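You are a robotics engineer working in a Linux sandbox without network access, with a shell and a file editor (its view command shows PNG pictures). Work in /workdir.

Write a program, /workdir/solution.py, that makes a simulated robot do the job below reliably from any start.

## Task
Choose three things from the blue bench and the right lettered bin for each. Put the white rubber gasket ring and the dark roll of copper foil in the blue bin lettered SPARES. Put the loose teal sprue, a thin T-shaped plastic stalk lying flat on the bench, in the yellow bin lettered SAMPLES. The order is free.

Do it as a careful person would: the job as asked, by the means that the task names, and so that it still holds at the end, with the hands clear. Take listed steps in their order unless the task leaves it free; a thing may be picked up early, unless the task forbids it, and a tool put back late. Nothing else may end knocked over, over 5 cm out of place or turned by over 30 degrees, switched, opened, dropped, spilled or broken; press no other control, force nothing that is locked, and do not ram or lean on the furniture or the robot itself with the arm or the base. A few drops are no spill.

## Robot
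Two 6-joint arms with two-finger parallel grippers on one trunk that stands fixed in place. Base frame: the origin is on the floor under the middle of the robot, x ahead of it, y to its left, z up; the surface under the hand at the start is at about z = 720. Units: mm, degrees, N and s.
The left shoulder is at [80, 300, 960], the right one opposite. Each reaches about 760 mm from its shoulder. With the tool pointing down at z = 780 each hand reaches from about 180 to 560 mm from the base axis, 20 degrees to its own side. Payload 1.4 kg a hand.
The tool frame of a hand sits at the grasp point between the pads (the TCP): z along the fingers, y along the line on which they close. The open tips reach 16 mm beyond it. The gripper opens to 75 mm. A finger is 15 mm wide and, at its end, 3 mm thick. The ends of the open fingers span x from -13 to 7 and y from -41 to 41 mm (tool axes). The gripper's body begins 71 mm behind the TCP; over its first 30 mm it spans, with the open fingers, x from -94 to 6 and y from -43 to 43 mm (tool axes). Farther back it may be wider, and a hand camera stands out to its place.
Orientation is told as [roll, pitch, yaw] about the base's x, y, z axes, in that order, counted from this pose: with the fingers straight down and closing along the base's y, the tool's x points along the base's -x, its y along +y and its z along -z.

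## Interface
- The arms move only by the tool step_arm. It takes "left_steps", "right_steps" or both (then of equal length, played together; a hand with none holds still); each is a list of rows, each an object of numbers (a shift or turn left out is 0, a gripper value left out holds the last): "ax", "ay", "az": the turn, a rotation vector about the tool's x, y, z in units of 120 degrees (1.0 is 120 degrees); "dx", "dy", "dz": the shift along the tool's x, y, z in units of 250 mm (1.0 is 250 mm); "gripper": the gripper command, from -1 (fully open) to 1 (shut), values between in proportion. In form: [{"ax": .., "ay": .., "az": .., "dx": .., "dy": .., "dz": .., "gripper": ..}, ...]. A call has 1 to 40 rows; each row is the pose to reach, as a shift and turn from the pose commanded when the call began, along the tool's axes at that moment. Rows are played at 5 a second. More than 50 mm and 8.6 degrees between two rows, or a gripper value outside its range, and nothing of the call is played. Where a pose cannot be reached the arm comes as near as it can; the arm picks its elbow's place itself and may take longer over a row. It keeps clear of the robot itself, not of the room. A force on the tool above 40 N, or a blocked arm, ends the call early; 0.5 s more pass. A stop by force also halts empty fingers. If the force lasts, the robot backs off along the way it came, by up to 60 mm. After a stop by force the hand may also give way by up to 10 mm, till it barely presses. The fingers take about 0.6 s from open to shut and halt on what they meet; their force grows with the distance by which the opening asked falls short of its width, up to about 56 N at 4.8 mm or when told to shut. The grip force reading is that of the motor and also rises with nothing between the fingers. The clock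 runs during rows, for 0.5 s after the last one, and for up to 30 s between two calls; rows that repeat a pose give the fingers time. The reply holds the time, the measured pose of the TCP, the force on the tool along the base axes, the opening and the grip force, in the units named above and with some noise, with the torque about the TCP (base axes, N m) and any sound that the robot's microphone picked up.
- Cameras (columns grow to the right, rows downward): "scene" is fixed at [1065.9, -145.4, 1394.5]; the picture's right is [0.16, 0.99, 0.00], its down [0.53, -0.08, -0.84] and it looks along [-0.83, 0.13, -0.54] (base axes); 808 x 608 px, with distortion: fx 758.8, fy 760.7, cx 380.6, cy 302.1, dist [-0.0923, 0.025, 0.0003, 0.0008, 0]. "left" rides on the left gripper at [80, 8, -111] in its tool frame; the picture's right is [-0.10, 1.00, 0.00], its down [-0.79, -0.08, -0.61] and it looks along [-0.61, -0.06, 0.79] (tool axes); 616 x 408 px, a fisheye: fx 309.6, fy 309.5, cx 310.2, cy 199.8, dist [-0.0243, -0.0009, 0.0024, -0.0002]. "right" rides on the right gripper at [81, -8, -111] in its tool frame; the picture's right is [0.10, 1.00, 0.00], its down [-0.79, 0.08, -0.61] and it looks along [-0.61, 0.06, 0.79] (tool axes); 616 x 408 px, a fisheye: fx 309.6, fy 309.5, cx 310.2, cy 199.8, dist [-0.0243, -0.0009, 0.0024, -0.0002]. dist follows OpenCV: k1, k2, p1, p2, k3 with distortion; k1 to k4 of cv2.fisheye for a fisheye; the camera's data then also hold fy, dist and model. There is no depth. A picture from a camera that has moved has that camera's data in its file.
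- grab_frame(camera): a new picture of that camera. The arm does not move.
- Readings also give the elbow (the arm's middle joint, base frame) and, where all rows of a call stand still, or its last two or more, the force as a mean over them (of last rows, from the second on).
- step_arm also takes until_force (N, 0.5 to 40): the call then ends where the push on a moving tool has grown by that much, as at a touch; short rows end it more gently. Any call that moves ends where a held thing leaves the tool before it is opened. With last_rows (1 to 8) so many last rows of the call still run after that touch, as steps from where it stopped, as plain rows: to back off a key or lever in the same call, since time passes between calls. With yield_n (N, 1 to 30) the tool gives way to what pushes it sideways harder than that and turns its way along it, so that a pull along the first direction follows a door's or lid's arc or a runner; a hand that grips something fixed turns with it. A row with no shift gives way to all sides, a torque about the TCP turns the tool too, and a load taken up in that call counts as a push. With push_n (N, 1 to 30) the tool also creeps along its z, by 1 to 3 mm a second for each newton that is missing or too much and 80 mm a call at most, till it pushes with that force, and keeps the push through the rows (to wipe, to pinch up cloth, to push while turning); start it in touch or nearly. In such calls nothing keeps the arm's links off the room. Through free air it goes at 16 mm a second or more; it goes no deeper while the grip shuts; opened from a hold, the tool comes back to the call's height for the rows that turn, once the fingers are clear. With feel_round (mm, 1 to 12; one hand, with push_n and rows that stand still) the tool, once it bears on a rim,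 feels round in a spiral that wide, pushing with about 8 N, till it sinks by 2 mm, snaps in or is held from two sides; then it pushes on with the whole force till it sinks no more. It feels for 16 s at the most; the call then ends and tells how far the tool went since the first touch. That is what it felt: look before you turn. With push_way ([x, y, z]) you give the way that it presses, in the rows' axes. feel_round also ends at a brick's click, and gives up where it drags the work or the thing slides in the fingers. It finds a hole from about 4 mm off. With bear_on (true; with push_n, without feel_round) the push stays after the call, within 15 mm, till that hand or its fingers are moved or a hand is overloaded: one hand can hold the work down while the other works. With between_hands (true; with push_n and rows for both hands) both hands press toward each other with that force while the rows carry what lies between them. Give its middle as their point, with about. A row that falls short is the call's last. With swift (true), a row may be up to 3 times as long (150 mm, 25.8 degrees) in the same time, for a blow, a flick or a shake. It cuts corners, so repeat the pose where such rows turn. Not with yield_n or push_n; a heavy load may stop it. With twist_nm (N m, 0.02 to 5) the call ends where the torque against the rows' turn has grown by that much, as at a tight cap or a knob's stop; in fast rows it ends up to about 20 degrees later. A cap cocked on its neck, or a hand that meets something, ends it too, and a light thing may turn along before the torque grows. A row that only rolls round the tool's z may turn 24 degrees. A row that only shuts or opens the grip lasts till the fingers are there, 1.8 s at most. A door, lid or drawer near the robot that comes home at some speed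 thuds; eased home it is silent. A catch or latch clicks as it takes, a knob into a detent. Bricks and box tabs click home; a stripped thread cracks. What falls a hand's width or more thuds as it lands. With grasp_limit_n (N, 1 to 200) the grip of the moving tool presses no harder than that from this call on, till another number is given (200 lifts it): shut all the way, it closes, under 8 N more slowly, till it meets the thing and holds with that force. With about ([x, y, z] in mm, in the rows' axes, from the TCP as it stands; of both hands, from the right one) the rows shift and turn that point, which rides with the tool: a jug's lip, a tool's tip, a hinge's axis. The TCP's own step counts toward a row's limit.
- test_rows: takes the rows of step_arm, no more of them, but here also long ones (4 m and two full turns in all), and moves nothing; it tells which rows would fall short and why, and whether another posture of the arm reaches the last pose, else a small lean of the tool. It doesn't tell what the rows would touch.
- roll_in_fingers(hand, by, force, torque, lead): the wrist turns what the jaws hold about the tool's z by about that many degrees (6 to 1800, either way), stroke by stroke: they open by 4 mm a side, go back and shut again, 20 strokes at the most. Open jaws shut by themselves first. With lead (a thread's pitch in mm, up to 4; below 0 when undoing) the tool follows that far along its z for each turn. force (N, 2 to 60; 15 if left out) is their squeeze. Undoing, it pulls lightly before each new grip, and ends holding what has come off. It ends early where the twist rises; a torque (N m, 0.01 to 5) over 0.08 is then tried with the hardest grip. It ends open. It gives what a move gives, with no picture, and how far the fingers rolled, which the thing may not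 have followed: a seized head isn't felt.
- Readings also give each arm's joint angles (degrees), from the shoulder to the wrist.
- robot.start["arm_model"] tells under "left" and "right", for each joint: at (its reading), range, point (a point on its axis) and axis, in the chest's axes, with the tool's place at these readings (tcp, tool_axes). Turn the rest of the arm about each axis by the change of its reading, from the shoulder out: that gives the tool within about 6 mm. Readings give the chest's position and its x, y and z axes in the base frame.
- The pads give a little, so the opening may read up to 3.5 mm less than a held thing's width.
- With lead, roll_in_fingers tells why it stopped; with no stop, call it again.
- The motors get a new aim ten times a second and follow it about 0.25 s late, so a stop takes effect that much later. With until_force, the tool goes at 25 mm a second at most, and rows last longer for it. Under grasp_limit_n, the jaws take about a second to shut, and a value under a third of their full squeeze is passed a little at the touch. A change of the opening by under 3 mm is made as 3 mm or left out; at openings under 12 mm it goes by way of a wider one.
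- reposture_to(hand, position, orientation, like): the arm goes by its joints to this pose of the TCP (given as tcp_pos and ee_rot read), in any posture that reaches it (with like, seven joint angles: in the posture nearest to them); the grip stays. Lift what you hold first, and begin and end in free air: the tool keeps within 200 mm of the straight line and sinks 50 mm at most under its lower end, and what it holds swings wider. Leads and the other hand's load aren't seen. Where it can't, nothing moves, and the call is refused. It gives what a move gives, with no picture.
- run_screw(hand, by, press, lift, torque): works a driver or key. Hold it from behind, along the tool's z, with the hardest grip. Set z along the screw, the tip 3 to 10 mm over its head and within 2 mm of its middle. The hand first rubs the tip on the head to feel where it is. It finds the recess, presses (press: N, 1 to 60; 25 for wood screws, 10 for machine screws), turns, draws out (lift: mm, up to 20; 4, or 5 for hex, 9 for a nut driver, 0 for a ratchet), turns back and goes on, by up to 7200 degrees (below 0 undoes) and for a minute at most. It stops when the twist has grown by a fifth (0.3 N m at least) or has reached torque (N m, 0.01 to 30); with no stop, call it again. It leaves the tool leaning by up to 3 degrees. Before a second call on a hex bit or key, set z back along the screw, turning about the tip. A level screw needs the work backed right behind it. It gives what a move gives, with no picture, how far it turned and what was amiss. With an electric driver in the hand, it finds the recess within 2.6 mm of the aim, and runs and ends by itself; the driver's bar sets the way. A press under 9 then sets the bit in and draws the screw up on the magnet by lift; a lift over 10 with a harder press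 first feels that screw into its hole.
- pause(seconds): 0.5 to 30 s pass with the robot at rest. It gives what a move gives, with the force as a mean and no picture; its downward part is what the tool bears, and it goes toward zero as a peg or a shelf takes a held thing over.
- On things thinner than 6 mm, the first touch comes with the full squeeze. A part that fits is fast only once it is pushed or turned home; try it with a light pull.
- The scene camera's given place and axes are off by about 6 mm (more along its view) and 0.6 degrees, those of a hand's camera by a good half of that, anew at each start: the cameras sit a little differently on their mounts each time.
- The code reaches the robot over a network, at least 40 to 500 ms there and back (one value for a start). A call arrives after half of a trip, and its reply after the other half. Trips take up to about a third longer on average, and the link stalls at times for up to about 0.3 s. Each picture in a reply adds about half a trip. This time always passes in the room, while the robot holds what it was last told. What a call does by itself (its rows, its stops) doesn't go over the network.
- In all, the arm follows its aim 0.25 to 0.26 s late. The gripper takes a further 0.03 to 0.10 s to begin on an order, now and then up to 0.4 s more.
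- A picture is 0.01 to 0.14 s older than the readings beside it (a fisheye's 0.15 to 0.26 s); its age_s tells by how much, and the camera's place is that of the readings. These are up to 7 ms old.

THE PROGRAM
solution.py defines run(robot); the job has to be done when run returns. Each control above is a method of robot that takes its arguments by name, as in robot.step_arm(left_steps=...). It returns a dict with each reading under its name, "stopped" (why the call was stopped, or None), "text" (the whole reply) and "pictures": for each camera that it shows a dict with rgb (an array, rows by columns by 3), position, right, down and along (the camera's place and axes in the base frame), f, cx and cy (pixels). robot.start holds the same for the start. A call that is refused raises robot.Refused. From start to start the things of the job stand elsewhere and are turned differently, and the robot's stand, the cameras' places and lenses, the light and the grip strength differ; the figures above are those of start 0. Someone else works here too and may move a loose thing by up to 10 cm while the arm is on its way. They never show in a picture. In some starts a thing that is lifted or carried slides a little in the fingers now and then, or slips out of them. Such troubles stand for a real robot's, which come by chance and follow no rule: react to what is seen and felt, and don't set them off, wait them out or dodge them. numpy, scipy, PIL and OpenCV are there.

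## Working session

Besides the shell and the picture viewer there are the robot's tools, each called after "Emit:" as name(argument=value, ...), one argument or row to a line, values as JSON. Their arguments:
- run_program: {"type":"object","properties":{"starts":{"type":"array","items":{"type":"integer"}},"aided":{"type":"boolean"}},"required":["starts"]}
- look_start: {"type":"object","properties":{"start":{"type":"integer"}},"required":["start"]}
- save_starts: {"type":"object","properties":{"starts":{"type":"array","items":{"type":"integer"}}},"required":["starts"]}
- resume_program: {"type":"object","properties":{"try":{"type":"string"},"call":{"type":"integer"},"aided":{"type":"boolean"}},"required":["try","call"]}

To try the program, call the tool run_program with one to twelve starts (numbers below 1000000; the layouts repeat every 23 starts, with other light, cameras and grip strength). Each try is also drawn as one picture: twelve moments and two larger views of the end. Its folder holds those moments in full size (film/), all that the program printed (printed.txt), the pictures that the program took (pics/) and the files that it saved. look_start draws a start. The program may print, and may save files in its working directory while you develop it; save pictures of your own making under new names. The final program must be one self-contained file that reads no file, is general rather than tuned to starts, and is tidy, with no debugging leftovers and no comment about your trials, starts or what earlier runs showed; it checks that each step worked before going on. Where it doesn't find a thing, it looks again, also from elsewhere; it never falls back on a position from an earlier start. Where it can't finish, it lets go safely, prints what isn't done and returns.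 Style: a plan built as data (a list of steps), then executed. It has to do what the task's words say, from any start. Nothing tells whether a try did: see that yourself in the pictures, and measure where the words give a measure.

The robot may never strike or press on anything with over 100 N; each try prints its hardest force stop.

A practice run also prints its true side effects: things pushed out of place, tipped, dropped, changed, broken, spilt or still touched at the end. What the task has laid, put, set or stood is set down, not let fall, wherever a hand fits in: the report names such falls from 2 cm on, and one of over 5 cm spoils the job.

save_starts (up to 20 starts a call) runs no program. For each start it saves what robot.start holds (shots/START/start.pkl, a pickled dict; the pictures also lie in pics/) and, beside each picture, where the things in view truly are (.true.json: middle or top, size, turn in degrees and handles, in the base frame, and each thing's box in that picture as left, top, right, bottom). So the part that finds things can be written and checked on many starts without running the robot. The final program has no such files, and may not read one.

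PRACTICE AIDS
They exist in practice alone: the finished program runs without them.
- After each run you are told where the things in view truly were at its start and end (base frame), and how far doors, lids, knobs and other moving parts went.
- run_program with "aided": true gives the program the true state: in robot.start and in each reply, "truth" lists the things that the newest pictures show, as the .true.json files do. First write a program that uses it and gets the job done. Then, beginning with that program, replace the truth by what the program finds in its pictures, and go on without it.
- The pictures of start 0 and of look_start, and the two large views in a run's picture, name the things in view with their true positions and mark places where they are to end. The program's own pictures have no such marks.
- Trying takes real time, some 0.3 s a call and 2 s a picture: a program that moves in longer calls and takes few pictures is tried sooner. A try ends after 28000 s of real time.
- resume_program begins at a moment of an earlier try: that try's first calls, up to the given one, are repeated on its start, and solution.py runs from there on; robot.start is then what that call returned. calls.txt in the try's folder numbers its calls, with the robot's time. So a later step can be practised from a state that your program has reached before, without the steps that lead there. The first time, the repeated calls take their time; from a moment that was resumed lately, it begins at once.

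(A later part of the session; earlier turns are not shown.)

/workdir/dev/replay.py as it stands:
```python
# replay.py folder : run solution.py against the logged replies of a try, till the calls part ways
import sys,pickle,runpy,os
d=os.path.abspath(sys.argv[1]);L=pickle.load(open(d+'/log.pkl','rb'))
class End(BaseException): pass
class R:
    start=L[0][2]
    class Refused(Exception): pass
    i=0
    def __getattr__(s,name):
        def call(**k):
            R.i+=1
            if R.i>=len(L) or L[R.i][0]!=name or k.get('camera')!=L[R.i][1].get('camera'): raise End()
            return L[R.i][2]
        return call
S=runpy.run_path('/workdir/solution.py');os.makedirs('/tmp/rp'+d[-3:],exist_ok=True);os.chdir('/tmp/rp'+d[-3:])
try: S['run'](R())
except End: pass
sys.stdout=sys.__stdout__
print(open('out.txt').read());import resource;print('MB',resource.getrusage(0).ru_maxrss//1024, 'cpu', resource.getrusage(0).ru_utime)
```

```bash
cd /workdir && cat dev/build.sh && cat dev/t47.py && wc -l src/*
```

```text
#!/bin/bash
cd /workdir
python3 - "$1" "$2" <<'Q'
import glob,sys
s='\n\n\n'.join(open(f).read().strip('\n') for f in sorted(glob.glob('src/p[0-9]*.py')))+'\n'
if sys.argv[1]=='dev': s+=open('dev/wrap.py').read()
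if sys.argv[2]: s+=open('dev/drop.py').read().replace('DROPSPEC',sys.argv[2])
open('solution.py','w').write(s)
Q
python3 -c "import runpy;runpy.run_path('solution.py')" && wc -l solution.py
# planner Monte Carlo with a bin displaced: t47.py part count
exec(open('/workdir/dev/t38.py').read().split("if __name__")[0])
part=int(sys.argv[1]);bad=tot=0
for s in range(23)[part::2]:
    rng=np.random.default_rng(s);res=[]
    for k in range(int(sys.argv[2])):
        for b,names in ((SAMPLES,[SPRUE]),(SPARES,[RING,ROLL])):
            j=job_for(s);sp=j.things[SPRUE].seat;inv=np.linalg.inv(sp)
            loc=transform(inv,SEARCH_GRID.at(BENCH).reshape(-1,3)).reshape(SEARCH_GRID.x.shape+(3,))
            j.paint=np.float32((loc[...,0]>-50)&(loc[...,0]<200)&(loc[...,1]<500)&(loc[...,1]>-500))
            B=j.things[b];home=B.seat
            for _ in range(500):
                a=rng.uniform(0,6.3);B.seat=nudged(home,rng.uniform(60,100)*np.array([np.cos(a),np.sin(a),0]),rng.normal()*.06*Z)
                h=transform(inv@B.seat,B.hull);edge=transform(B.seat,points_along(edges_of(corners((-117,-75,0),(117,75,5)))))
                if h[:,0].min()>-75 and h[:,0].max()<300 and h[:,1].max()<520 and min(o.outline(*o.local(edge)).min() for o in j.others(B))>8 and not any(B.holds(o.seat[:3,3]) for o in j.others(B)): break
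            else: continue
            if b==SAMPLES: j.things[RING].seat=j.things[ROLL].seat=None
            for n in names:
                c=chain(j,n,b);tot+=1
                if c[-1] in('NONE','LOOP'): bad+=1;res.append(f"[{n[:4]} {' > '.join(c)} at {B.seat[0,3]:.0f},{B.seat[1,3]:.0f},{np.degrees(turn_of(B.seat)[2]):.0f}]")
                else: res.append('.' if len(c)==1 else '2')
    print(s,*res,flush=True)
print('bad',bad,'of',tot)
   45 src/p0_head.py
  146 src/p1_geom.py
  331 src/p2_view.py
  322 src/p3_things.py
  136 src/p4_plan.py
  141 src/p5_arms.py
  368 src/p6_job.py
 1489 total
```

```bash
cd /workdir && sed -i 's/for s in range(23)\[part::2\]:/for s in eval(sys.argv[1]):/; s/^part=int(sys.argv\[1\]);bad=tot=0/bad=tot=0/' dev/t47.py && nproc && (timeout 500 python3 dev/t47.py "[18]" 8 > /tmp/a18.txt 2>&1 & timeout 500 python3 dev/t47.py "[19,20,21,22]" 3 > /tmp/a19.txt 2>&1; wait); cat /tmp/a18.txt /tmp/a19.txt
```

```text
2
18 . . . . . . . . . . . . . . . . . . . . . . . .
bad 0 of 24
19 . . . . . . . . .
20 . . . . . . . . .
21 . . . . . . . . .
22 . . . . . . . . .
bad 0 of 36
```

```bash
cd /workdir && cat src/p0_head.py src/p4_plan.py src/p5_arms.py
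```

```text
"""Put the gasket ring and the foil roll in the SPARES bin and the sprue in the SAMPLES bin.

The arms are not quite where they read. So every hand picture is matched to the paint
pattern of the bench, which tells where that hand truly is and calibrates its arm. The
things are found by fitting their outlines to the matched pictures, and grips and places
are chosen for reach and for room around the hand. Units: mm, and radians unless stated.
"""
import contextlib
import functools
import itertools
from collections import Counter, namedtuple

import cv2
import numpy as np
from scipy.spatial.transform import Rotation

cv2.ipp.setUseIPP(False)  # the plain routines are far quicker on small patches

RING, ROLL, SPRUE = "gasket ring", "roll of copper foil", "sprue"
SPARES, SAMPLES = "SPARES bin", "SAMPLES bin"

Step = namedtuple("Step", "action thing bin", defaults=(None, None))
PLAN = [
    Step("survey"),
    Step("stow", RING, SPARES),
    Step("stow", ROLL, SPARES),
    Step("stow", SPRUE, SAMPLES),
    Step("confirm", RING, SPARES),
    Step("confirm", ROLL, SPARES),
    Step("confirm", SPRUE, SAMPLES),
    Step("withdraw"),
]

BENCH = 720.0
BIN_FLOOR = BENCH + 4
RIM = BENCH + 125
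HANDS = ("left", "right")
FULL_GAP = 75.0
UNLIMITED = 200  # as a limit of the grip force


class Trouble(Exception):
    """A step did not work out."""




# ---------------------------------------------------------------- choosing grips and places

TRAVEL_HEIGHT = RIM + 32  # nothing of a travelling hand or its load hangs lower
SLACK = 22.0              # how much lower than it was taken a load may come to hang
LEVEL = 20.0              # the rise from one pose of a column to the next
DETOUR = 45.0             # the cost of setting a thing down on the bench and taking it again
YAWS = frame(turn=np.outer(np.radians(np.arange(0, 360, 15)), Z))

Column = namedtuple("Column", "cost seat poses")  # the tool's poses from a thing's seat up to travel height
Transfer = namedtuple("Transfer", "cost hand grip pick place")


def crowding(room):
    return np.where(room > 3, 70 * np.exp(-np.abs(room) / 7), np.inf)


def room_around(points, obstacles):
    """The least distance from each set of points to the obstacles and to the robot's own beam."""
    points = np.float32(points)
    beam = prism_distance(box_distance(points[..., 0] - 40, points[..., 1], 110, 420), points[..., 2] - 865)
    return np.min([beam] + [obstacle.distance(points) for obstacle in obstacles], 0).min(-1)


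def pose_costs(hand, poses, gap, obstacles):
    """How awkward tool poses are for the arm and how tight for the hand."""
    joints, fits = arm_joints(hand, poses)
    costs = np.full(len(poses), np.inf)
    for some in np.array_split(np.flatnonzero(fits), fits.sum() // 100 + 1) if fits.any() else ():
        costs[some] = (crowding(room_around(body_points(hand, poses[some], gap), obstacles))
                       + 8 * ramp(-joints[some, 2], 0.5, 0.95) + 1.5 * joints[some, 5] ** 2)
    return costs


def within_reach(hand, pose, most=50):
    """The pose leant outward by as few degrees as the arm needs to get there, or as it is if that does not help."""
    outward = unit((pose[:3, 3] - ARM_BASE[hand]) * [1, 1, 0])
    leant = nudged(pose, turn=np.outer(np.radians(np.arange(most)), np.cross(outward, Z)))
    return leant[arm_joints(hand, leant)[1].argmax()]


def way_up(hand, pose, load):
    """Poses from this one straight up to travel height, with a load given by points in the tool frame."""
    poses = [pose]
    while transform(poses[-1], np.r_[hand_points(FULL_GAP), load])[:, 2].min() < TRAVEL_HEIGHT:
        poses.append(within_reach(hand, nudged(poses[-1], LEVEL * Z)))
    return np.array(poses)


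def load_points(thing, grip):
    """Points in the tool frame round a held thing, which may droop or slide down."""
    return transform(np.linalg.inv(grip.pose), np.r_[thing.hull, thing.hull - SLACK * Z])


def hover_level(thing, grip):
    """The pose of a column at which the fingertips are well clear of the thing."""
    return int(np.ceil((thing.hull[:, 2].max() + 38 - grip.pose[2, 3]) / LEVEL))


def best_column(hand, thing, grip, seats, costs, obstacles, placing):
    """The cheapest way down to one of the seats, each of which has a cost of its own."""
    poses, load, best = seats @ grip.pose, load_points(thing, grip), Column(np.inf, None, None)
    bounds = costs + pose_costs(hand, poses, thing.jaws.open, obstacles)
    for index in np.argsort(bounds)[:8]:
        if bounds[index] >= best.cost:
            break
        column = way_up(hand, poses[index], load)
        eye = transform(column[hover_level(thing, grip)], CAMERA[None])[0]
        hull = transform(seats[index], thing.hull)
        hidden = np.any([obstacle.hides(hull, eye) for obstacle in obstacles], 0).mean()
        tightest = pose_costs(hand, column[1:], thing.jaws.open, obstacles).max()
        cost = max(bounds[index], costs[index] + tightest - 6) + 30 * hidden
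        if placing:
            cost += 0.3 * crowding(room_around(transform(column, load), obstacles).min())
        best = min(best, Column(cost, seats[index], column), key=lambda option: option.cost)
    return best


def own_seats(thing):
    return thing.seat @ YAWS if thing.round else thing.seat[None]


def seats_in(container, thing, obstacles):
    """The seats that a thing can take in a bin, and how tight each of them is."""
    places = frame([(u, v, BIN_FLOOR - BENCH) for u in range(-70, 71, 10) for v in range(-30, 31, 10)])
    seats = (container.seat @ places[:, None] @ YAWS).reshape(-1, 4, 4)
    hulls = transform(seats, thing.hull)
    costs = crowding(room_around(hulls, obstacles))
    fitting = np.isfinite(costs) & container.holds(hulls).all(1)
    return seats[fitting], costs[fitting]


def cost_to_follower(thing, seats, follower, container, obstacles):
    """For each seat of a round thing in a bin, how hard it then is to set another round thing beside it."""
    obstacles = [obstacle for obstacle in obstacles if obstacle is not follower]
    other_seats, tightness = seats_in(container, follower, obstacles)
    costs = tightness + np.min([
        grip.cost + pose_costs(hand, other_seats @ grip.pose, follower.jaws.open, obstacles)
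        + min(DETOUR, pose_costs(hand, own_seats(follower) @ grip.pose, follower.jaws.open, obstacles).min())
        for hand in HANDS for grip in follower.grips], 0, initial=300)
    order = np.argsort(costs)
    spots, cheapest = np.unique(other_seats[order, :2, 3].round(), axis=0, return_index=True)
    apart, costs = np.linalg.norm(seats[:, None, :2, 3] - spots, axis=-1), costs[order[cheapest]]
    return np.min(costs + crowding(apart - thing.hull[:, 0].max() - follower.hull[:, 0].max()), 1, initial=300)


def nearer_hand(pose):
    return min(HANDS, key=lambda hand: np.linalg.norm(ARM_BASE[hand] - pose[:3, 3]))


def seats_on_bench(thing, goal, paint, obstacles):
    """Seats on bare paint from which the arm nearest to a goal can take the thing on."""
    base = ARM_BASE[nearer_hand(goal)]
    size = 2 * int((thing.hull[:, 0].max() + 10) / SEARCH_GRID.step) + 1
    points = SEARCH_GRID.at(BENCH)[::8, ::8][cv2.blur(paint, (size, size))[::8, ::8] > 0.7]
    room = room_around(points[:, None], obstacles) - thing.hull[:, 0].max()
    costs = crowding(room / 3) + 0.3 * np.abs(np.linalg.norm((points - base)[:, :2], axis=1) - 390)
    chosen = np.argsort(costs)[:40]
    return (frame(points[chosen])[:, None] @ YAWS).reshape(-1, 4, 4), np.repeat(costs[chosen], len(YAWS))


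def best_transfer(thing, seats, costs, obstacles, doubts):
    """The cheapest hand, grip and columns that take the thing to one of the seats.

    doubts adds to the cost of each (hand, grip number) that has already failed.
    """
    picks, own, best = [], own_seats(thing), Transfer(np.inf, None, None, None, None)
    for hand, (number, grip) in itertools.product(HANDS, enumerate(thing.grips)):
        pick = best_column(hand, thing, grip, own, np.zeros(len(own)), obstacles, False)
        picks.append(Transfer(pick.cost + grip.cost + doubts[hand, number], hand, number, pick, None))
    for option in sorted(picks, key=lambda option: option.cost):
        if option.cost + costs.min(initial=np.inf) < best.cost:
            place = best_column(option.hand, thing, thing.grips[option.grip], seats, costs, obstacles, True)
            best = min(best, option._replace(cost=option.cost + place.cost, place=place), key=lambda t: t.cost)
    return best


# ---------------------------------------------------------------- moving the arms

NO_LOAD = np.empty((0, 3))
LONGEST_CALL = 26                             # in rows, so that no call turns a hand by half a turn
SINKING, LEVEL_MOVE, RISING = 0.0, 4.0, 17.0  # how far joint friction holds a hand back, in mm


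def filled_in(poses, stride):
    """The rows that lead through the poses, from the first on, in steps of at most stride."""
    rows = []
    for start, end in zip(poses, poses[1:]):
        step = difference(end, start)
        count = int(max(np.linalg.norm(step[:3]) / stride, np.linalg.norm(step[3:]) / 0.12)) + 1
        rows += [nudged(start, *np.split(step * (k + 1) / count, 2)) for k in range(count)]
    return rows


def lookout(hand, azimuth, radius=255, height=1010, yaw=0):
    """A pose high over the bench; the angles are in degrees, toward the hand's own side."""
    side = np.radians(1 if hand == "left" else -1)
    position = ARM_BASE[hand] * [1, 1, 0] + [radius * np.cos(side * azimuth), radius * np.sin(side * azimuth), height]
    return within_reach(hand, frame(position, side * (azimuth + yaw) * Z) @ DOWN)


class Arms:
    """Moves the hands to true poses, through what the matched views tell of the arms' errors."""

    def __init__(self, robot):
        self.robot, self.reading = robot, robot.start
        self.commands = {hand: self.read(hand) for hand in HANDS}
        self.mounts = {hand: frame(CAMERA) for hand in HANDS}
        self.loads = {hand: NO_LOAD for hand in HANDS}
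        self.drags = {hand: LEVEL_MOVE for hand in HANDS}
        self.fixes = []

    def read(self, hand):
        return read_pose(self.reading, hand)

    def gap(self, hand):
        return self.reading[f"{hand}_gripper_width"]

    def squeeze(self, hand):
        return self.reading[f"{hand}_grip_force"]

    def corrected(self, hand, poses, at, sign):
        """The poses with the errors that the arm has at others added or taken off."""
        mount = self.mounts[hand]
        errors = expected_errors([Sight(hand, pose, pose @ mount) for pose in at], self.fixes)[0].reshape(-1, 6)
        return nudged(poses @ mount, *np.hsplit(sign * errors, 2)) @ np.linalg.inv(mount)

    def pose(self, hand):
        read = self.read(hand)[None]
        return self.corrected(hand, read, read, 1)[0]

    def as_read(self, hand, poses):
        """What the arm reads when it is truly at the poses."""
        return self.corrected(hand, poses, self.corrected(hand, poses, poses, -1), -1)

    def lag(self, hand):
        return difference(self.commands[hand], self.read(hand))

    def aims(self, hand, path, drag):
        """The commands for a path as read: ahead of it by the arm's lag, and by the change of its drag."""
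        outward = unit((self.read(hand)[:3, 3] - ARM_BASE[hand]) * [1, 1, 0])
        give = np.r_[Z + outward / 3, 0.0016 * np.cross(outward, Z)]
        lag = self.lag(hand) + (drag - self.drags[hand]) * give
        self.drags[hand] = drag
        return [within_reach(hand, aim, 10) for aim in nudged(path, *np.split(lag, 2))]

    def play(self, commands, gap=None, **options):
        """Run the hands through lists of commanded poses. Returns why the call was stopped, if it was."""
        count, steps = max(map(len, commands.values())) + 1, {}
        if count > LONGEST_CALL:
            return (self.play({hand: poses[:count // 2] for hand, poses in commands.items()}, gap)
                    or self.play({hand: poses[count // 2:] or poses[-1:] for hand, poses in commands.items()}, gap))
        grip = {} if gap is None else {"gripper": 1 - 2 * gap / FULL_GAP}
        for hand, poses in commands.items():
            local = np.linalg.inv(self.commands[hand]) @ [poses[min(k, len(poses) - 1)] for k in range(count)]
            rows = np.c_[local[:, :3, 3] / 250, turn_of(local) / np.radians(120)].tolist()
            steps[f"{hand}_steps"] = [dict(zip(("dx", "dy", "dz", "ax", "ay", "az"), row), **grip) for row in rows]
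        lags = {hand: self.lag(hand) for hand in commands}
        self.reading = self.robot.step_arm(**steps, **options)
        cut_short = self.reading["stopped"] or "push_n" in options or "out of reach" in self.reading["text"]
        for hand, poses in commands.items():
            self.commands[hand] = nudged(self.read(hand), *np.split(lags[hand], 2)) if cut_short else poses[-1]
        return self.reading["stopped"]

    def grip(self, hand, gap, force=UNLIMITED):
        """Open or shut the fingers on the spot."""
        self.play({hand: [self.commands[hand]] * (3 if gap > 12 else 7)}, gap, grasp_limit_n=force)

    def follow(self, hand, poses, stride=15):
        """Go up or down through true poses."""
        path = self.as_read(hand, np.array(poses))
        aims = self.aims(hand, path, RISING if path[-1, 2, 3] > self.read(hand)[2, 3] else SINKING)
        if self.play({hand: filled_in([self.commands[hand], *aims], stride)}):
            raise Trouble(f"the {hand} hand was {self.reading['stopped']}")

    def descend(self, hand, poses):
        """Go down through true poses in short stages, each of which makes good the miss of the last."""
        for start in range(-(len(poses) % 2), len(poses), 2):
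            stage = poses[max(start, 0):start + 2]
            self.follow(hand, stage, 8)
            if self.miss(hand, stage[-1]) > 22 or self.reading[f"{hand}_ft_force"][2] > 9:
                raise Trouble(f"something is in the way of the {hand} hand")

    def miss(self, hand, pose):
        """How far the fingertips or the hand's body are from where the pose puts them."""
        error = difference(self.pose(hand), pose)
        return max(np.linalg.norm(error[:3]), 100 * np.linalg.norm(error[3:]))

    def rise(self, hand):
        """Go straight up to travel height."""
        for _ in range(2):
            way = way_up(hand, nudged(self.pose(hand), 8 * Z), self.loads[hand])
            if len(way) > 1:
                self.follow(hand, way[1:])

    def travel(self, goals, gap=None):
        """Take hands up to travel height, then by their joints to their goals."""
        commands = {}
        for hand in goals:
            self.rise(hand)
        for hand, goal in goals.items():
            start, self.drags[hand] = self.commands[hand], LEVEL_MOVE
            end = within_reach(hand, nudged(self.as_read(hand, goal[None])[0], max(self.lag(hand)[2], 0) * Z))
            joints = np.linspace(arm_joints(hand, start)[0], arm_joints(hand, end)[0], 7)
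            commands[hand] = filled_in([start, *arm_frames(hand, joints)[-1][1:-1], end], 36)
        if self.play(commands, gap):
            raise Trouble(f"a move was {self.reading['stopped']}")

    def press_down(self, hand):
        """Creep straight down until the hand bears lightly on what is below."""
        down = (-self.pose(hand)[2, :3]).tolist()
        for _ in range(15):
            height = self.read(hand)[2, 3]
            self.play({hand: [self.commands[hand]] * 8}, push_n=2, push_way=down)
            if height - self.read(hand)[2, 3] < 12:
                return
```

```bash
cd /workdir && cat src/p6_job.py
```

```text
# ---------------------------------------------------------------- the job

ATTEMPTS = 7
PARKED = {hand: lookout(hand, 20) for hand in HANDS}
SURVEY = [{hand: lookout(hand, 10) for hand in HANDS},
          {hand: lookout(hand, -35, yaw=20) for hand in HANDS},
          {"left": lookout("left", 45), "right": lookout("right", 35, yaw=-25)},
          {"left": lookout("left", 15, 400, 940, -75), "right": lookout("right", -30, 400, 940, 75)},
          {"left": lookout("left", -30, 400, 940, 75), "right": lookout("right", 15, 400, 940, -75)}]
FURTHER_LOOKOUTS = [(hand, lookout(hand, azimuth, radius, height, yaw))
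                    for azimuth, radius, height, yaw in ((85, 290, 1010, 0), (-35, 380, 960, 0), (0, 380, 960, 0),
                                                         (-15, 255, 1010, -30), (40, 350, 970, 0), (-60, 330, 980, 30))
                    for hand in HANDS]

Hold = namedtuple("Hold", "hand thing grip")


class Moved(Trouble):
    """Something is no longer where it was seen."""


class Job:
    """The steps of the plan, and what is known about the bench."""

    def __init__(self, robot):
        self.robot, self.arms = robot, Arms(robot)
        self.bins = [Bin(SAMPLES, "yellow"), Bin(SPARES, "blue")]
        self.things = {thing.name: thing for thing in self.bins + [Roll(ROLL), Ring(RING), Sprue(SPRUE)]}
        self.references, self.paint, self.area = [], None, None
        self.hold, self.doubts, self.fallen = None, Counter(), set()

    def others(self, thing=None):
        return [other for other in self.things.values() if other is not thing and other.seat is not None]

    def blockers(self, thing):
        return [other for other in self.others(thing) if other.top > BENCH + 30]

    # ---- seeing

    def picture(self, camera):
        return View(camera, self.robot.grab_frame(camera=camera)["pictures"][camera], self.arms.reading)

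    def look(self, camera):
        """A new view with its true pose."""
        view = self.picture(camera)
        for hand, load in self.arms.loads.items():
            if len(load):
                view.free[view.outline(transform(self.arms.read(hand), load), 8)] = 0
        if camera == "scene":
            view.pose, view.matched = self.references[0].pose, True
            return view
        view.read = view.tool @ self.arms.mounts[camera]
        register(view, self.references, self.arms.fixes, self.others())
        if view.matched:
            self.arms.fixes.append(Fix(view.sight, view.pose))
        return view

    def search(self, thing, views):
        return search(thing, views, self.blockers(thing), [] if thing in self.bins else self.known_bins(), self.area)

    def recheck(self, thing, views):
        """Bring a thing's seat up to date. Returns whether the views show it."""
        near = UNSEEN if thing.seat is None else refine(thing, views, thing.seat, self.blockers(thing))
        if merit(near) < thing.plain + 0.15:
            elsewhere = self.search(thing, views)
            if merit_unexpected(elsewhere) > max(merit(near) + 0.1, thing.plain):
                thing.seat = elsewhere.seat
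                return True
        if merit(near) >= thing.plain:
            thing.seat = near.seat
        return merit(near) >= thing.plain

    def spot(self, name, views):
        """Search the views for a lost thing in each of its postures. Returns whether they show it."""
        sighting, thing = max(((self.search(thing, views), thing) for thing in self.things[name].postures()),
                              key=lambda pair: merit_unexpected(pair[0]))
        if merit_unexpected(sighting) > thing.plain:
            self.things[name], thing.seat = thing, sighting.seat
        return thing.seat is not None

    def known_bins(self):
        return [container for container in self.bins if container.seat is not None]

    def watch(self, things, views):
        """Raise Moved if the views show that some of the things have clearly been moved."""
        moved, views = [], [view for view in views if view.matched]
        for thing in things:
            before = sighting_at(thing, views, thing.seat, self.blockers(thing))
            self.recheck(thing, views)
            now = sighting_at(thing, views, thing.seat, self.blockers(thing))
            if thing.shift_from(before.seat) > 15 and now.score > before.score + 0.15 and now.seen > 0.4:
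                moved.append(thing.name)
            else:
                thing.seat = before.seat
        if moved:
            raise Moved(f"the {' and the '.join(moved)} moved")

    def locate(self, name):
        """The thing of that name. If its seat is not known, look for it from one place after another."""
        if self.area is None:
            self.survey()
        if self.things[name].seat is None:
            self.arms.travel(PARKED)
            views = [self.look(camera) for camera in ("scene", *HANDS)]
            stations = [self.over(container) for container in self.known_bins()]
            stations += [(hand, pose) for hand, pose in FURTHER_LOOKOUTS if self.by_the_bench(pose)]
            while not self.spot(name, views) and not self.spot(name, views[-1:]):
                if not stations:
                    raise Trouble(f"the {name} is nowhere to be seen")
                hand, pose = stations.pop(0)
                self.bring(hand, pose)
                views.append(self.look(hand))
                self.area |= bench_area(paint_share(views))
        return self.things[name]

    def by_the_bench(self, pose):
        return np.hypot(SEARCH_GRID.x - pose[0, 3], SEARCH_GRID.y - pose[1, 3])[self.area].min() < 110

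    @staticmethod
    def over(container):
        """The nearer hand, and its pose for looking into a bin."""
        hand = nearer_hand(container.seat)
        x, y = (container.seat[:3, 3] - ARM_BASE[hand])[:2]
        azimuth = np.degrees(np.arctan2(y, x)) * (1 if hand == "left" else -1)
        return hand, lookout(hand, azimuth, np.clip(np.hypot(x, y) + 30, 300, 500), 930)

    # ---- handling

    def bring(self, hand, pose, gap=None):
        """Take one hand to a pose, with the other one parked."""
        for other in HANDS:
            if other != hand and self.arms.miss(other, PARKED[other]) > 40:
                self.arms.travel({other: PARKED[other]})
        self.arms.travel({hand: pose}, gap)

    def bin_seats(self, thing, container):
        """The seats in a bin and their costs, leaving room for what is still to go there."""
        obstacles = self.others(thing)
        seats, costs = seats_in(container, thing, obstacles)
        for step in PLAN:
            follower = self.things.get(step.thing)
            if (step.action, step.bin) == ("stow", container.name) and follower in obstacles \
                    and not container.holds(follower.seat[:3, 3]):
                extra = cost_to_follower(thing, seats, follower, container, obstacles)
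                costs = costs + extra - extra.min(initial=np.inf)
        return seats, costs

    def choose(self, thing, container, best_way):
        """The best way into the bin or, if that is awkward, to a better place on the bench."""
        way = best_way(*self.bin_seats(thing, container))
        if way.cost > 80:
            seats, costs = seats_on_bench(thing, container.seat, self.paint, self.others(thing))
            way = min(way, best_way(seats, costs + 25 + DETOUR), key=lambda option: option.cost)
        if not np.isfinite(way.cost):
            raise Trouble(f"no hand can take the {thing.name} to the {container.name}")
        return way

    def choose_transfer(self, thing, container):
        return self.choose(thing, container, lambda seats, costs: best_transfer(
            thing, seats, costs, self.others(thing), self.doubts))

    def choose_place(self, container):
        hand, thing, grip = self.hold
        return self.choose(thing, container, lambda seats, costs: best_column(
            hand, thing, grip, seats, costs, self.others(thing), True))

    def aim(self, thing, view, seat):
        """The seat, corrected to where a hand's view shows the thing. Raises Moved if it has left."""
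        sighting = refine(thing, [view], thing.seat, self.blockers(thing))
        if merit(sighting) >= thing.plain + 0.15:
            thing.seat = sighting.seat
        elif sighting.seen < 0.4 or sighting.score > 0.25:
            self.watch([thing], [view, self.look("scene")])
        else:
            thing.seat = None
            raise Moved(f"the {thing.name} is not where it was")
        if thing.shift_from(seat) > 20:
            raise Moved(f"the {thing.name} moved")
        return frame(thing.seat[:3, 3], turn_of(seat if thing.round else thing.seat))

    def holding(self, force=0.8):
        """Whether the fingers press on something as wide as what they are meant to hold."""
        hand, jaws = self.hold.hand, self.hold.thing.jaws
        return jaws.least <= self.arms.gap(hand) <= jaws.most and self.arms.squeeze(hand) > force

    def check_grip(self):
        if not self.holding():
            raise Trouble(f"the {self.hold.thing.name} has left the fingers")

    def grasp(self, hold):
        """Shut the fingers on the thing between them, afresh if they get no firm hold."""
        hand, thing, _ = hold
        for _ in range(3):
            self.hold = hold
            self.arms.grip(hand, thing.jaws.shut, thing.jaws.force)
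            if self.holding(4):
                return
            self.release()
        raise Trouble(f"the fingers got no hold on the {thing.name}")

    def pick(self, thing, transfer):
        """Take the thing, correcting the aim on the way down, and lift it."""
        arms, hand, grip = self.arms, transfer.hand, thing.grips[transfer.grip]
        column, hover = np.linalg.inv(transfer.pick.seat) @ transfer.pick.poses, hover_level(thing, grip)
        self.bring(hand, transfer.pick.poses[-1], thing.jaws.open)
        view = self.look(hand)
        self.watch(self.blockers(thing), [view, self.look("scene")])
        seat = self.aim(thing, view, transfer.pick.seat)
        arms.descend(hand, seat @ column[-2:hover - 1:-1])
        seat = self.aim(thing, self.look(hand), seat)
        if thing.flat:
            arms.descend(hand, seat @ [*column[hover - 1:0:-1], nudged(column[0], 5 * Z)])
            arms.press_down(hand)
            self.aim(thing, self.look(hand), seat)
            if thing.shift_from(seat) > 9:
                raise Moved(f"the {thing.name} is not between the fingers")
        else:
            arms.descend(hand, seat @ column[hover - 1:hover - 3:-1])
            seat = self.aim(thing, self.look(hand), seat)
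            for pose in column[hover - 3::-1]:
                arms.descend(hand, [seat @ pose])
        grip = grip._replace(pose=nudged(grip.pose, (arms.pose(hand) - seat @ grip.pose)[2, 3] * Z))
        thing.seat = None
        self.grasp(Hold(hand, thing, grip))
        arms.loads[hand] = load_points(thing, grip)
        arms.follow(hand, seat @ column[1:])
        self.check_grip()

    def release(self):
        hand, thing, _ = self.hold
        self.arms.grip(hand, thing.jaws.open)
        self.arms.loads[hand], self.hold = NO_LOAD, None

    def set_down(self):
        """Lower the held thing until it rests, and open the fingers without dragging them over the floor."""
        hand = self.hold.hand
        self.arms.press_down(hand)
        if self.hold.thing.flat:
            self.arms.follow(hand, [nudged(self.arms.pose(hand), 2 * Z)])
        self.release()

    def place(self, column):
        """Carry the held thing to the top of a column, set it down at its foot and see it there."""
        arms, (hand, thing, grip) = self.arms, self.hold
        poses = nudged(column.poses, (column.seat @ grip.pose - column.poses[0])[2, 3] * Z)
        hover = hover_level(thing, grip)
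        self.bring(hand, poses[-1])
        self.check_grip()
        self.watch(self.known_bins(), [self.look(hand), self.look("scene")])
        arms.descend(hand, poses[-2:0 if thing.flat else 1:-1])
        self.check_grip()
        self.set_down()
        self.fallen.discard(thing.name)
        thing.seat = column.seat
        arms.follow(hand, poses[1:hover + 1], 12)
        sighting = refine(thing, [self.look(hand)], thing.seat, self.blockers(thing))
        arms.follow(hand, poses[hover + 1:])
        if merit(sighting) >= thing.plain:
            thing.seat = sighting.seat
        elif not self.recheck(thing, [self.look(hand), self.look("scene")]):
            thing.seat = None

    def back_off(self):
        """After trouble, open fingers that have lost their thing and take the hands up."""
        if self.hold and not self.holding():
            self.fallen.add(self.hold.thing.name)
            self.release()
        for hand in HANDS:
            self.arms.rise(hand)

    def let_go(self):
        """Set down whatever is still held, on bare bench or else right below the hand."""
        self.back_off()
        if self.hold:
            hand, thing, grip = self.hold
            obstacles = self.others(thing)
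            seats, costs = seats_on_bench(thing, self.arms.pose(hand), self.paint, obstacles)
            column = best_column(hand, thing, grip, seats, costs, obstacles, True)
            if np.isfinite(column.cost):
                with contextlib.suppress(Trouble):
                    self.place(column)
        if self.hold:
            self.set_down()
            self.back_off()

    # ---- the steps

    def survey(self):
        """Look over the bench with both hands, calibrate the arms and find everything."""
        views = []
        for poses in SURVEY:
            self.arms.travel(poses, gap=0)
            views += [self.picture(hand) for hand in HANDS]
        self.references = [self.picture("scene")]
        self.references[0].flatten([])
        for hand in HANDS:
            own = [view for view in views if view.camera == hand]
            self.arms.mounts[hand] = frame(mount_shift(own)) @ np.linalg.inv(own[0].tool) @ own[0].read
            for view in own:
                view.read = view.tool @ self.arms.mounts[hand]
        for view in 2 * (views[2:] + views[:2]):
            if not view.matched:
                register(view, self.references, [], [])
                if view.matched:
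                    self.references.append(view)
        register_together(self.references)
        self.arms.fixes = [Fix(view.sight, view.pose) for view in self.references[1:]]
        self.paint = paint_share(self.references)
        self.area = bench_area(self.paint)
        for thing in self.things.values():
            self.recheck(thing, self.references)
        for view in self.references:
            view.flatten(self.others())
            view.maps.clear()

    def stowed(self, name, bin_name):
        if self.hold:
            return False
        for container in self.bins:
            self.locate(container.name)
        return self.things[bin_name].holds(self.locate(name).seat[:3, 3])

    def stow(self, name, bin_name):
        """Take a thing to its bin, until it is seen there. One that fell in is taken up and set down again."""
        self.doubts.clear()
        for _ in range(ATTEMPTS):
            if self.stowed(name, bin_name) and name not in self.fallen:
                return
            thing, container = self.things[name], self.things[bin_name]
            transfer = None if self.hold else self.choose_transfer(thing, container)
            column = transfer.place if transfer else self.choose_place(container)
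            try:
                if transfer:
                    self.pick(thing, transfer)
                self.place(column)
            except Trouble as trouble:
                print(f"Trying again, as {trouble}")
                if transfer and not isinstance(trouble, Moved):
                    self.doubts[transfer.hand, transfer.grip] += 5
                self.back_off()
        if not self.stowed(name, bin_name):
            raise Trouble("too many attempts")

    def confirm(self, name, bin_name):
        """Look into the bin once more, and fetch the thing again if it is not there."""
        hand, pose = self.over(self.locate(bin_name))
        self.bring(hand, pose, 0)
        thing, views = self.things[name], [self.look(hand), self.look("scene")]
        if thing.seat is not None and not self.recheck(thing, views) \
                and sighting_at(thing, views, thing.seat, self.blockers(thing)).seen > 0.5:
            thing.seat = None
        self.stow(name, bin_name)

    def withdraw(self):
        self.arms.travel(PARKED, FULL_GAP)


def run(robot):
    job, failures = Job(robot), (Trouble, robot.Refused, ValueError, cv2.error)
    for step in PLAN:
        try:
            getattr(job, step.action)(*filter(None, step[1:]))
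        except failures as trouble:
            print(f"Not done: {' '.join(filter(None, step))}: {trouble}")
            with contextlib.suppress(*failures):
                job.let_go()
```

```bash
cd /workdir && dev/build.sh dev && python3 dev/replay.py runs/022_start2003 | tail -3; dev/build.sh && md5sum solution.py && grep -n "open(\|pickle\|truth\|DROP" solution.py; python3 -m pyflakes solution.py 2>/dev/null; tail -15 solution.py
```

```text
1558 solution.py
cpu 117.96198726499999 MB 413

MB 413 cpu 108.480084
1489 solution.py
c9b122c3da5bfa4394edb662922b3cf1  solution.py
        self.stow(name, bin_name)

    def withdraw(self):
        self.arms.travel(PARKED, FULL_GAP)


def run(robot):
    job, failures = Job(robot), (Trouble, robot.Refused, ValueError, cv2.error)
    for step in PLAN:
        try:
            getattr(job, step.action)(*filter(None, step[1:]))
        except failures as trouble:
            print(f"Not done: {' '.join(filter(None, step))}: {trouble}")
            with contextlib.suppress(*failures):
                job.let_go()
```

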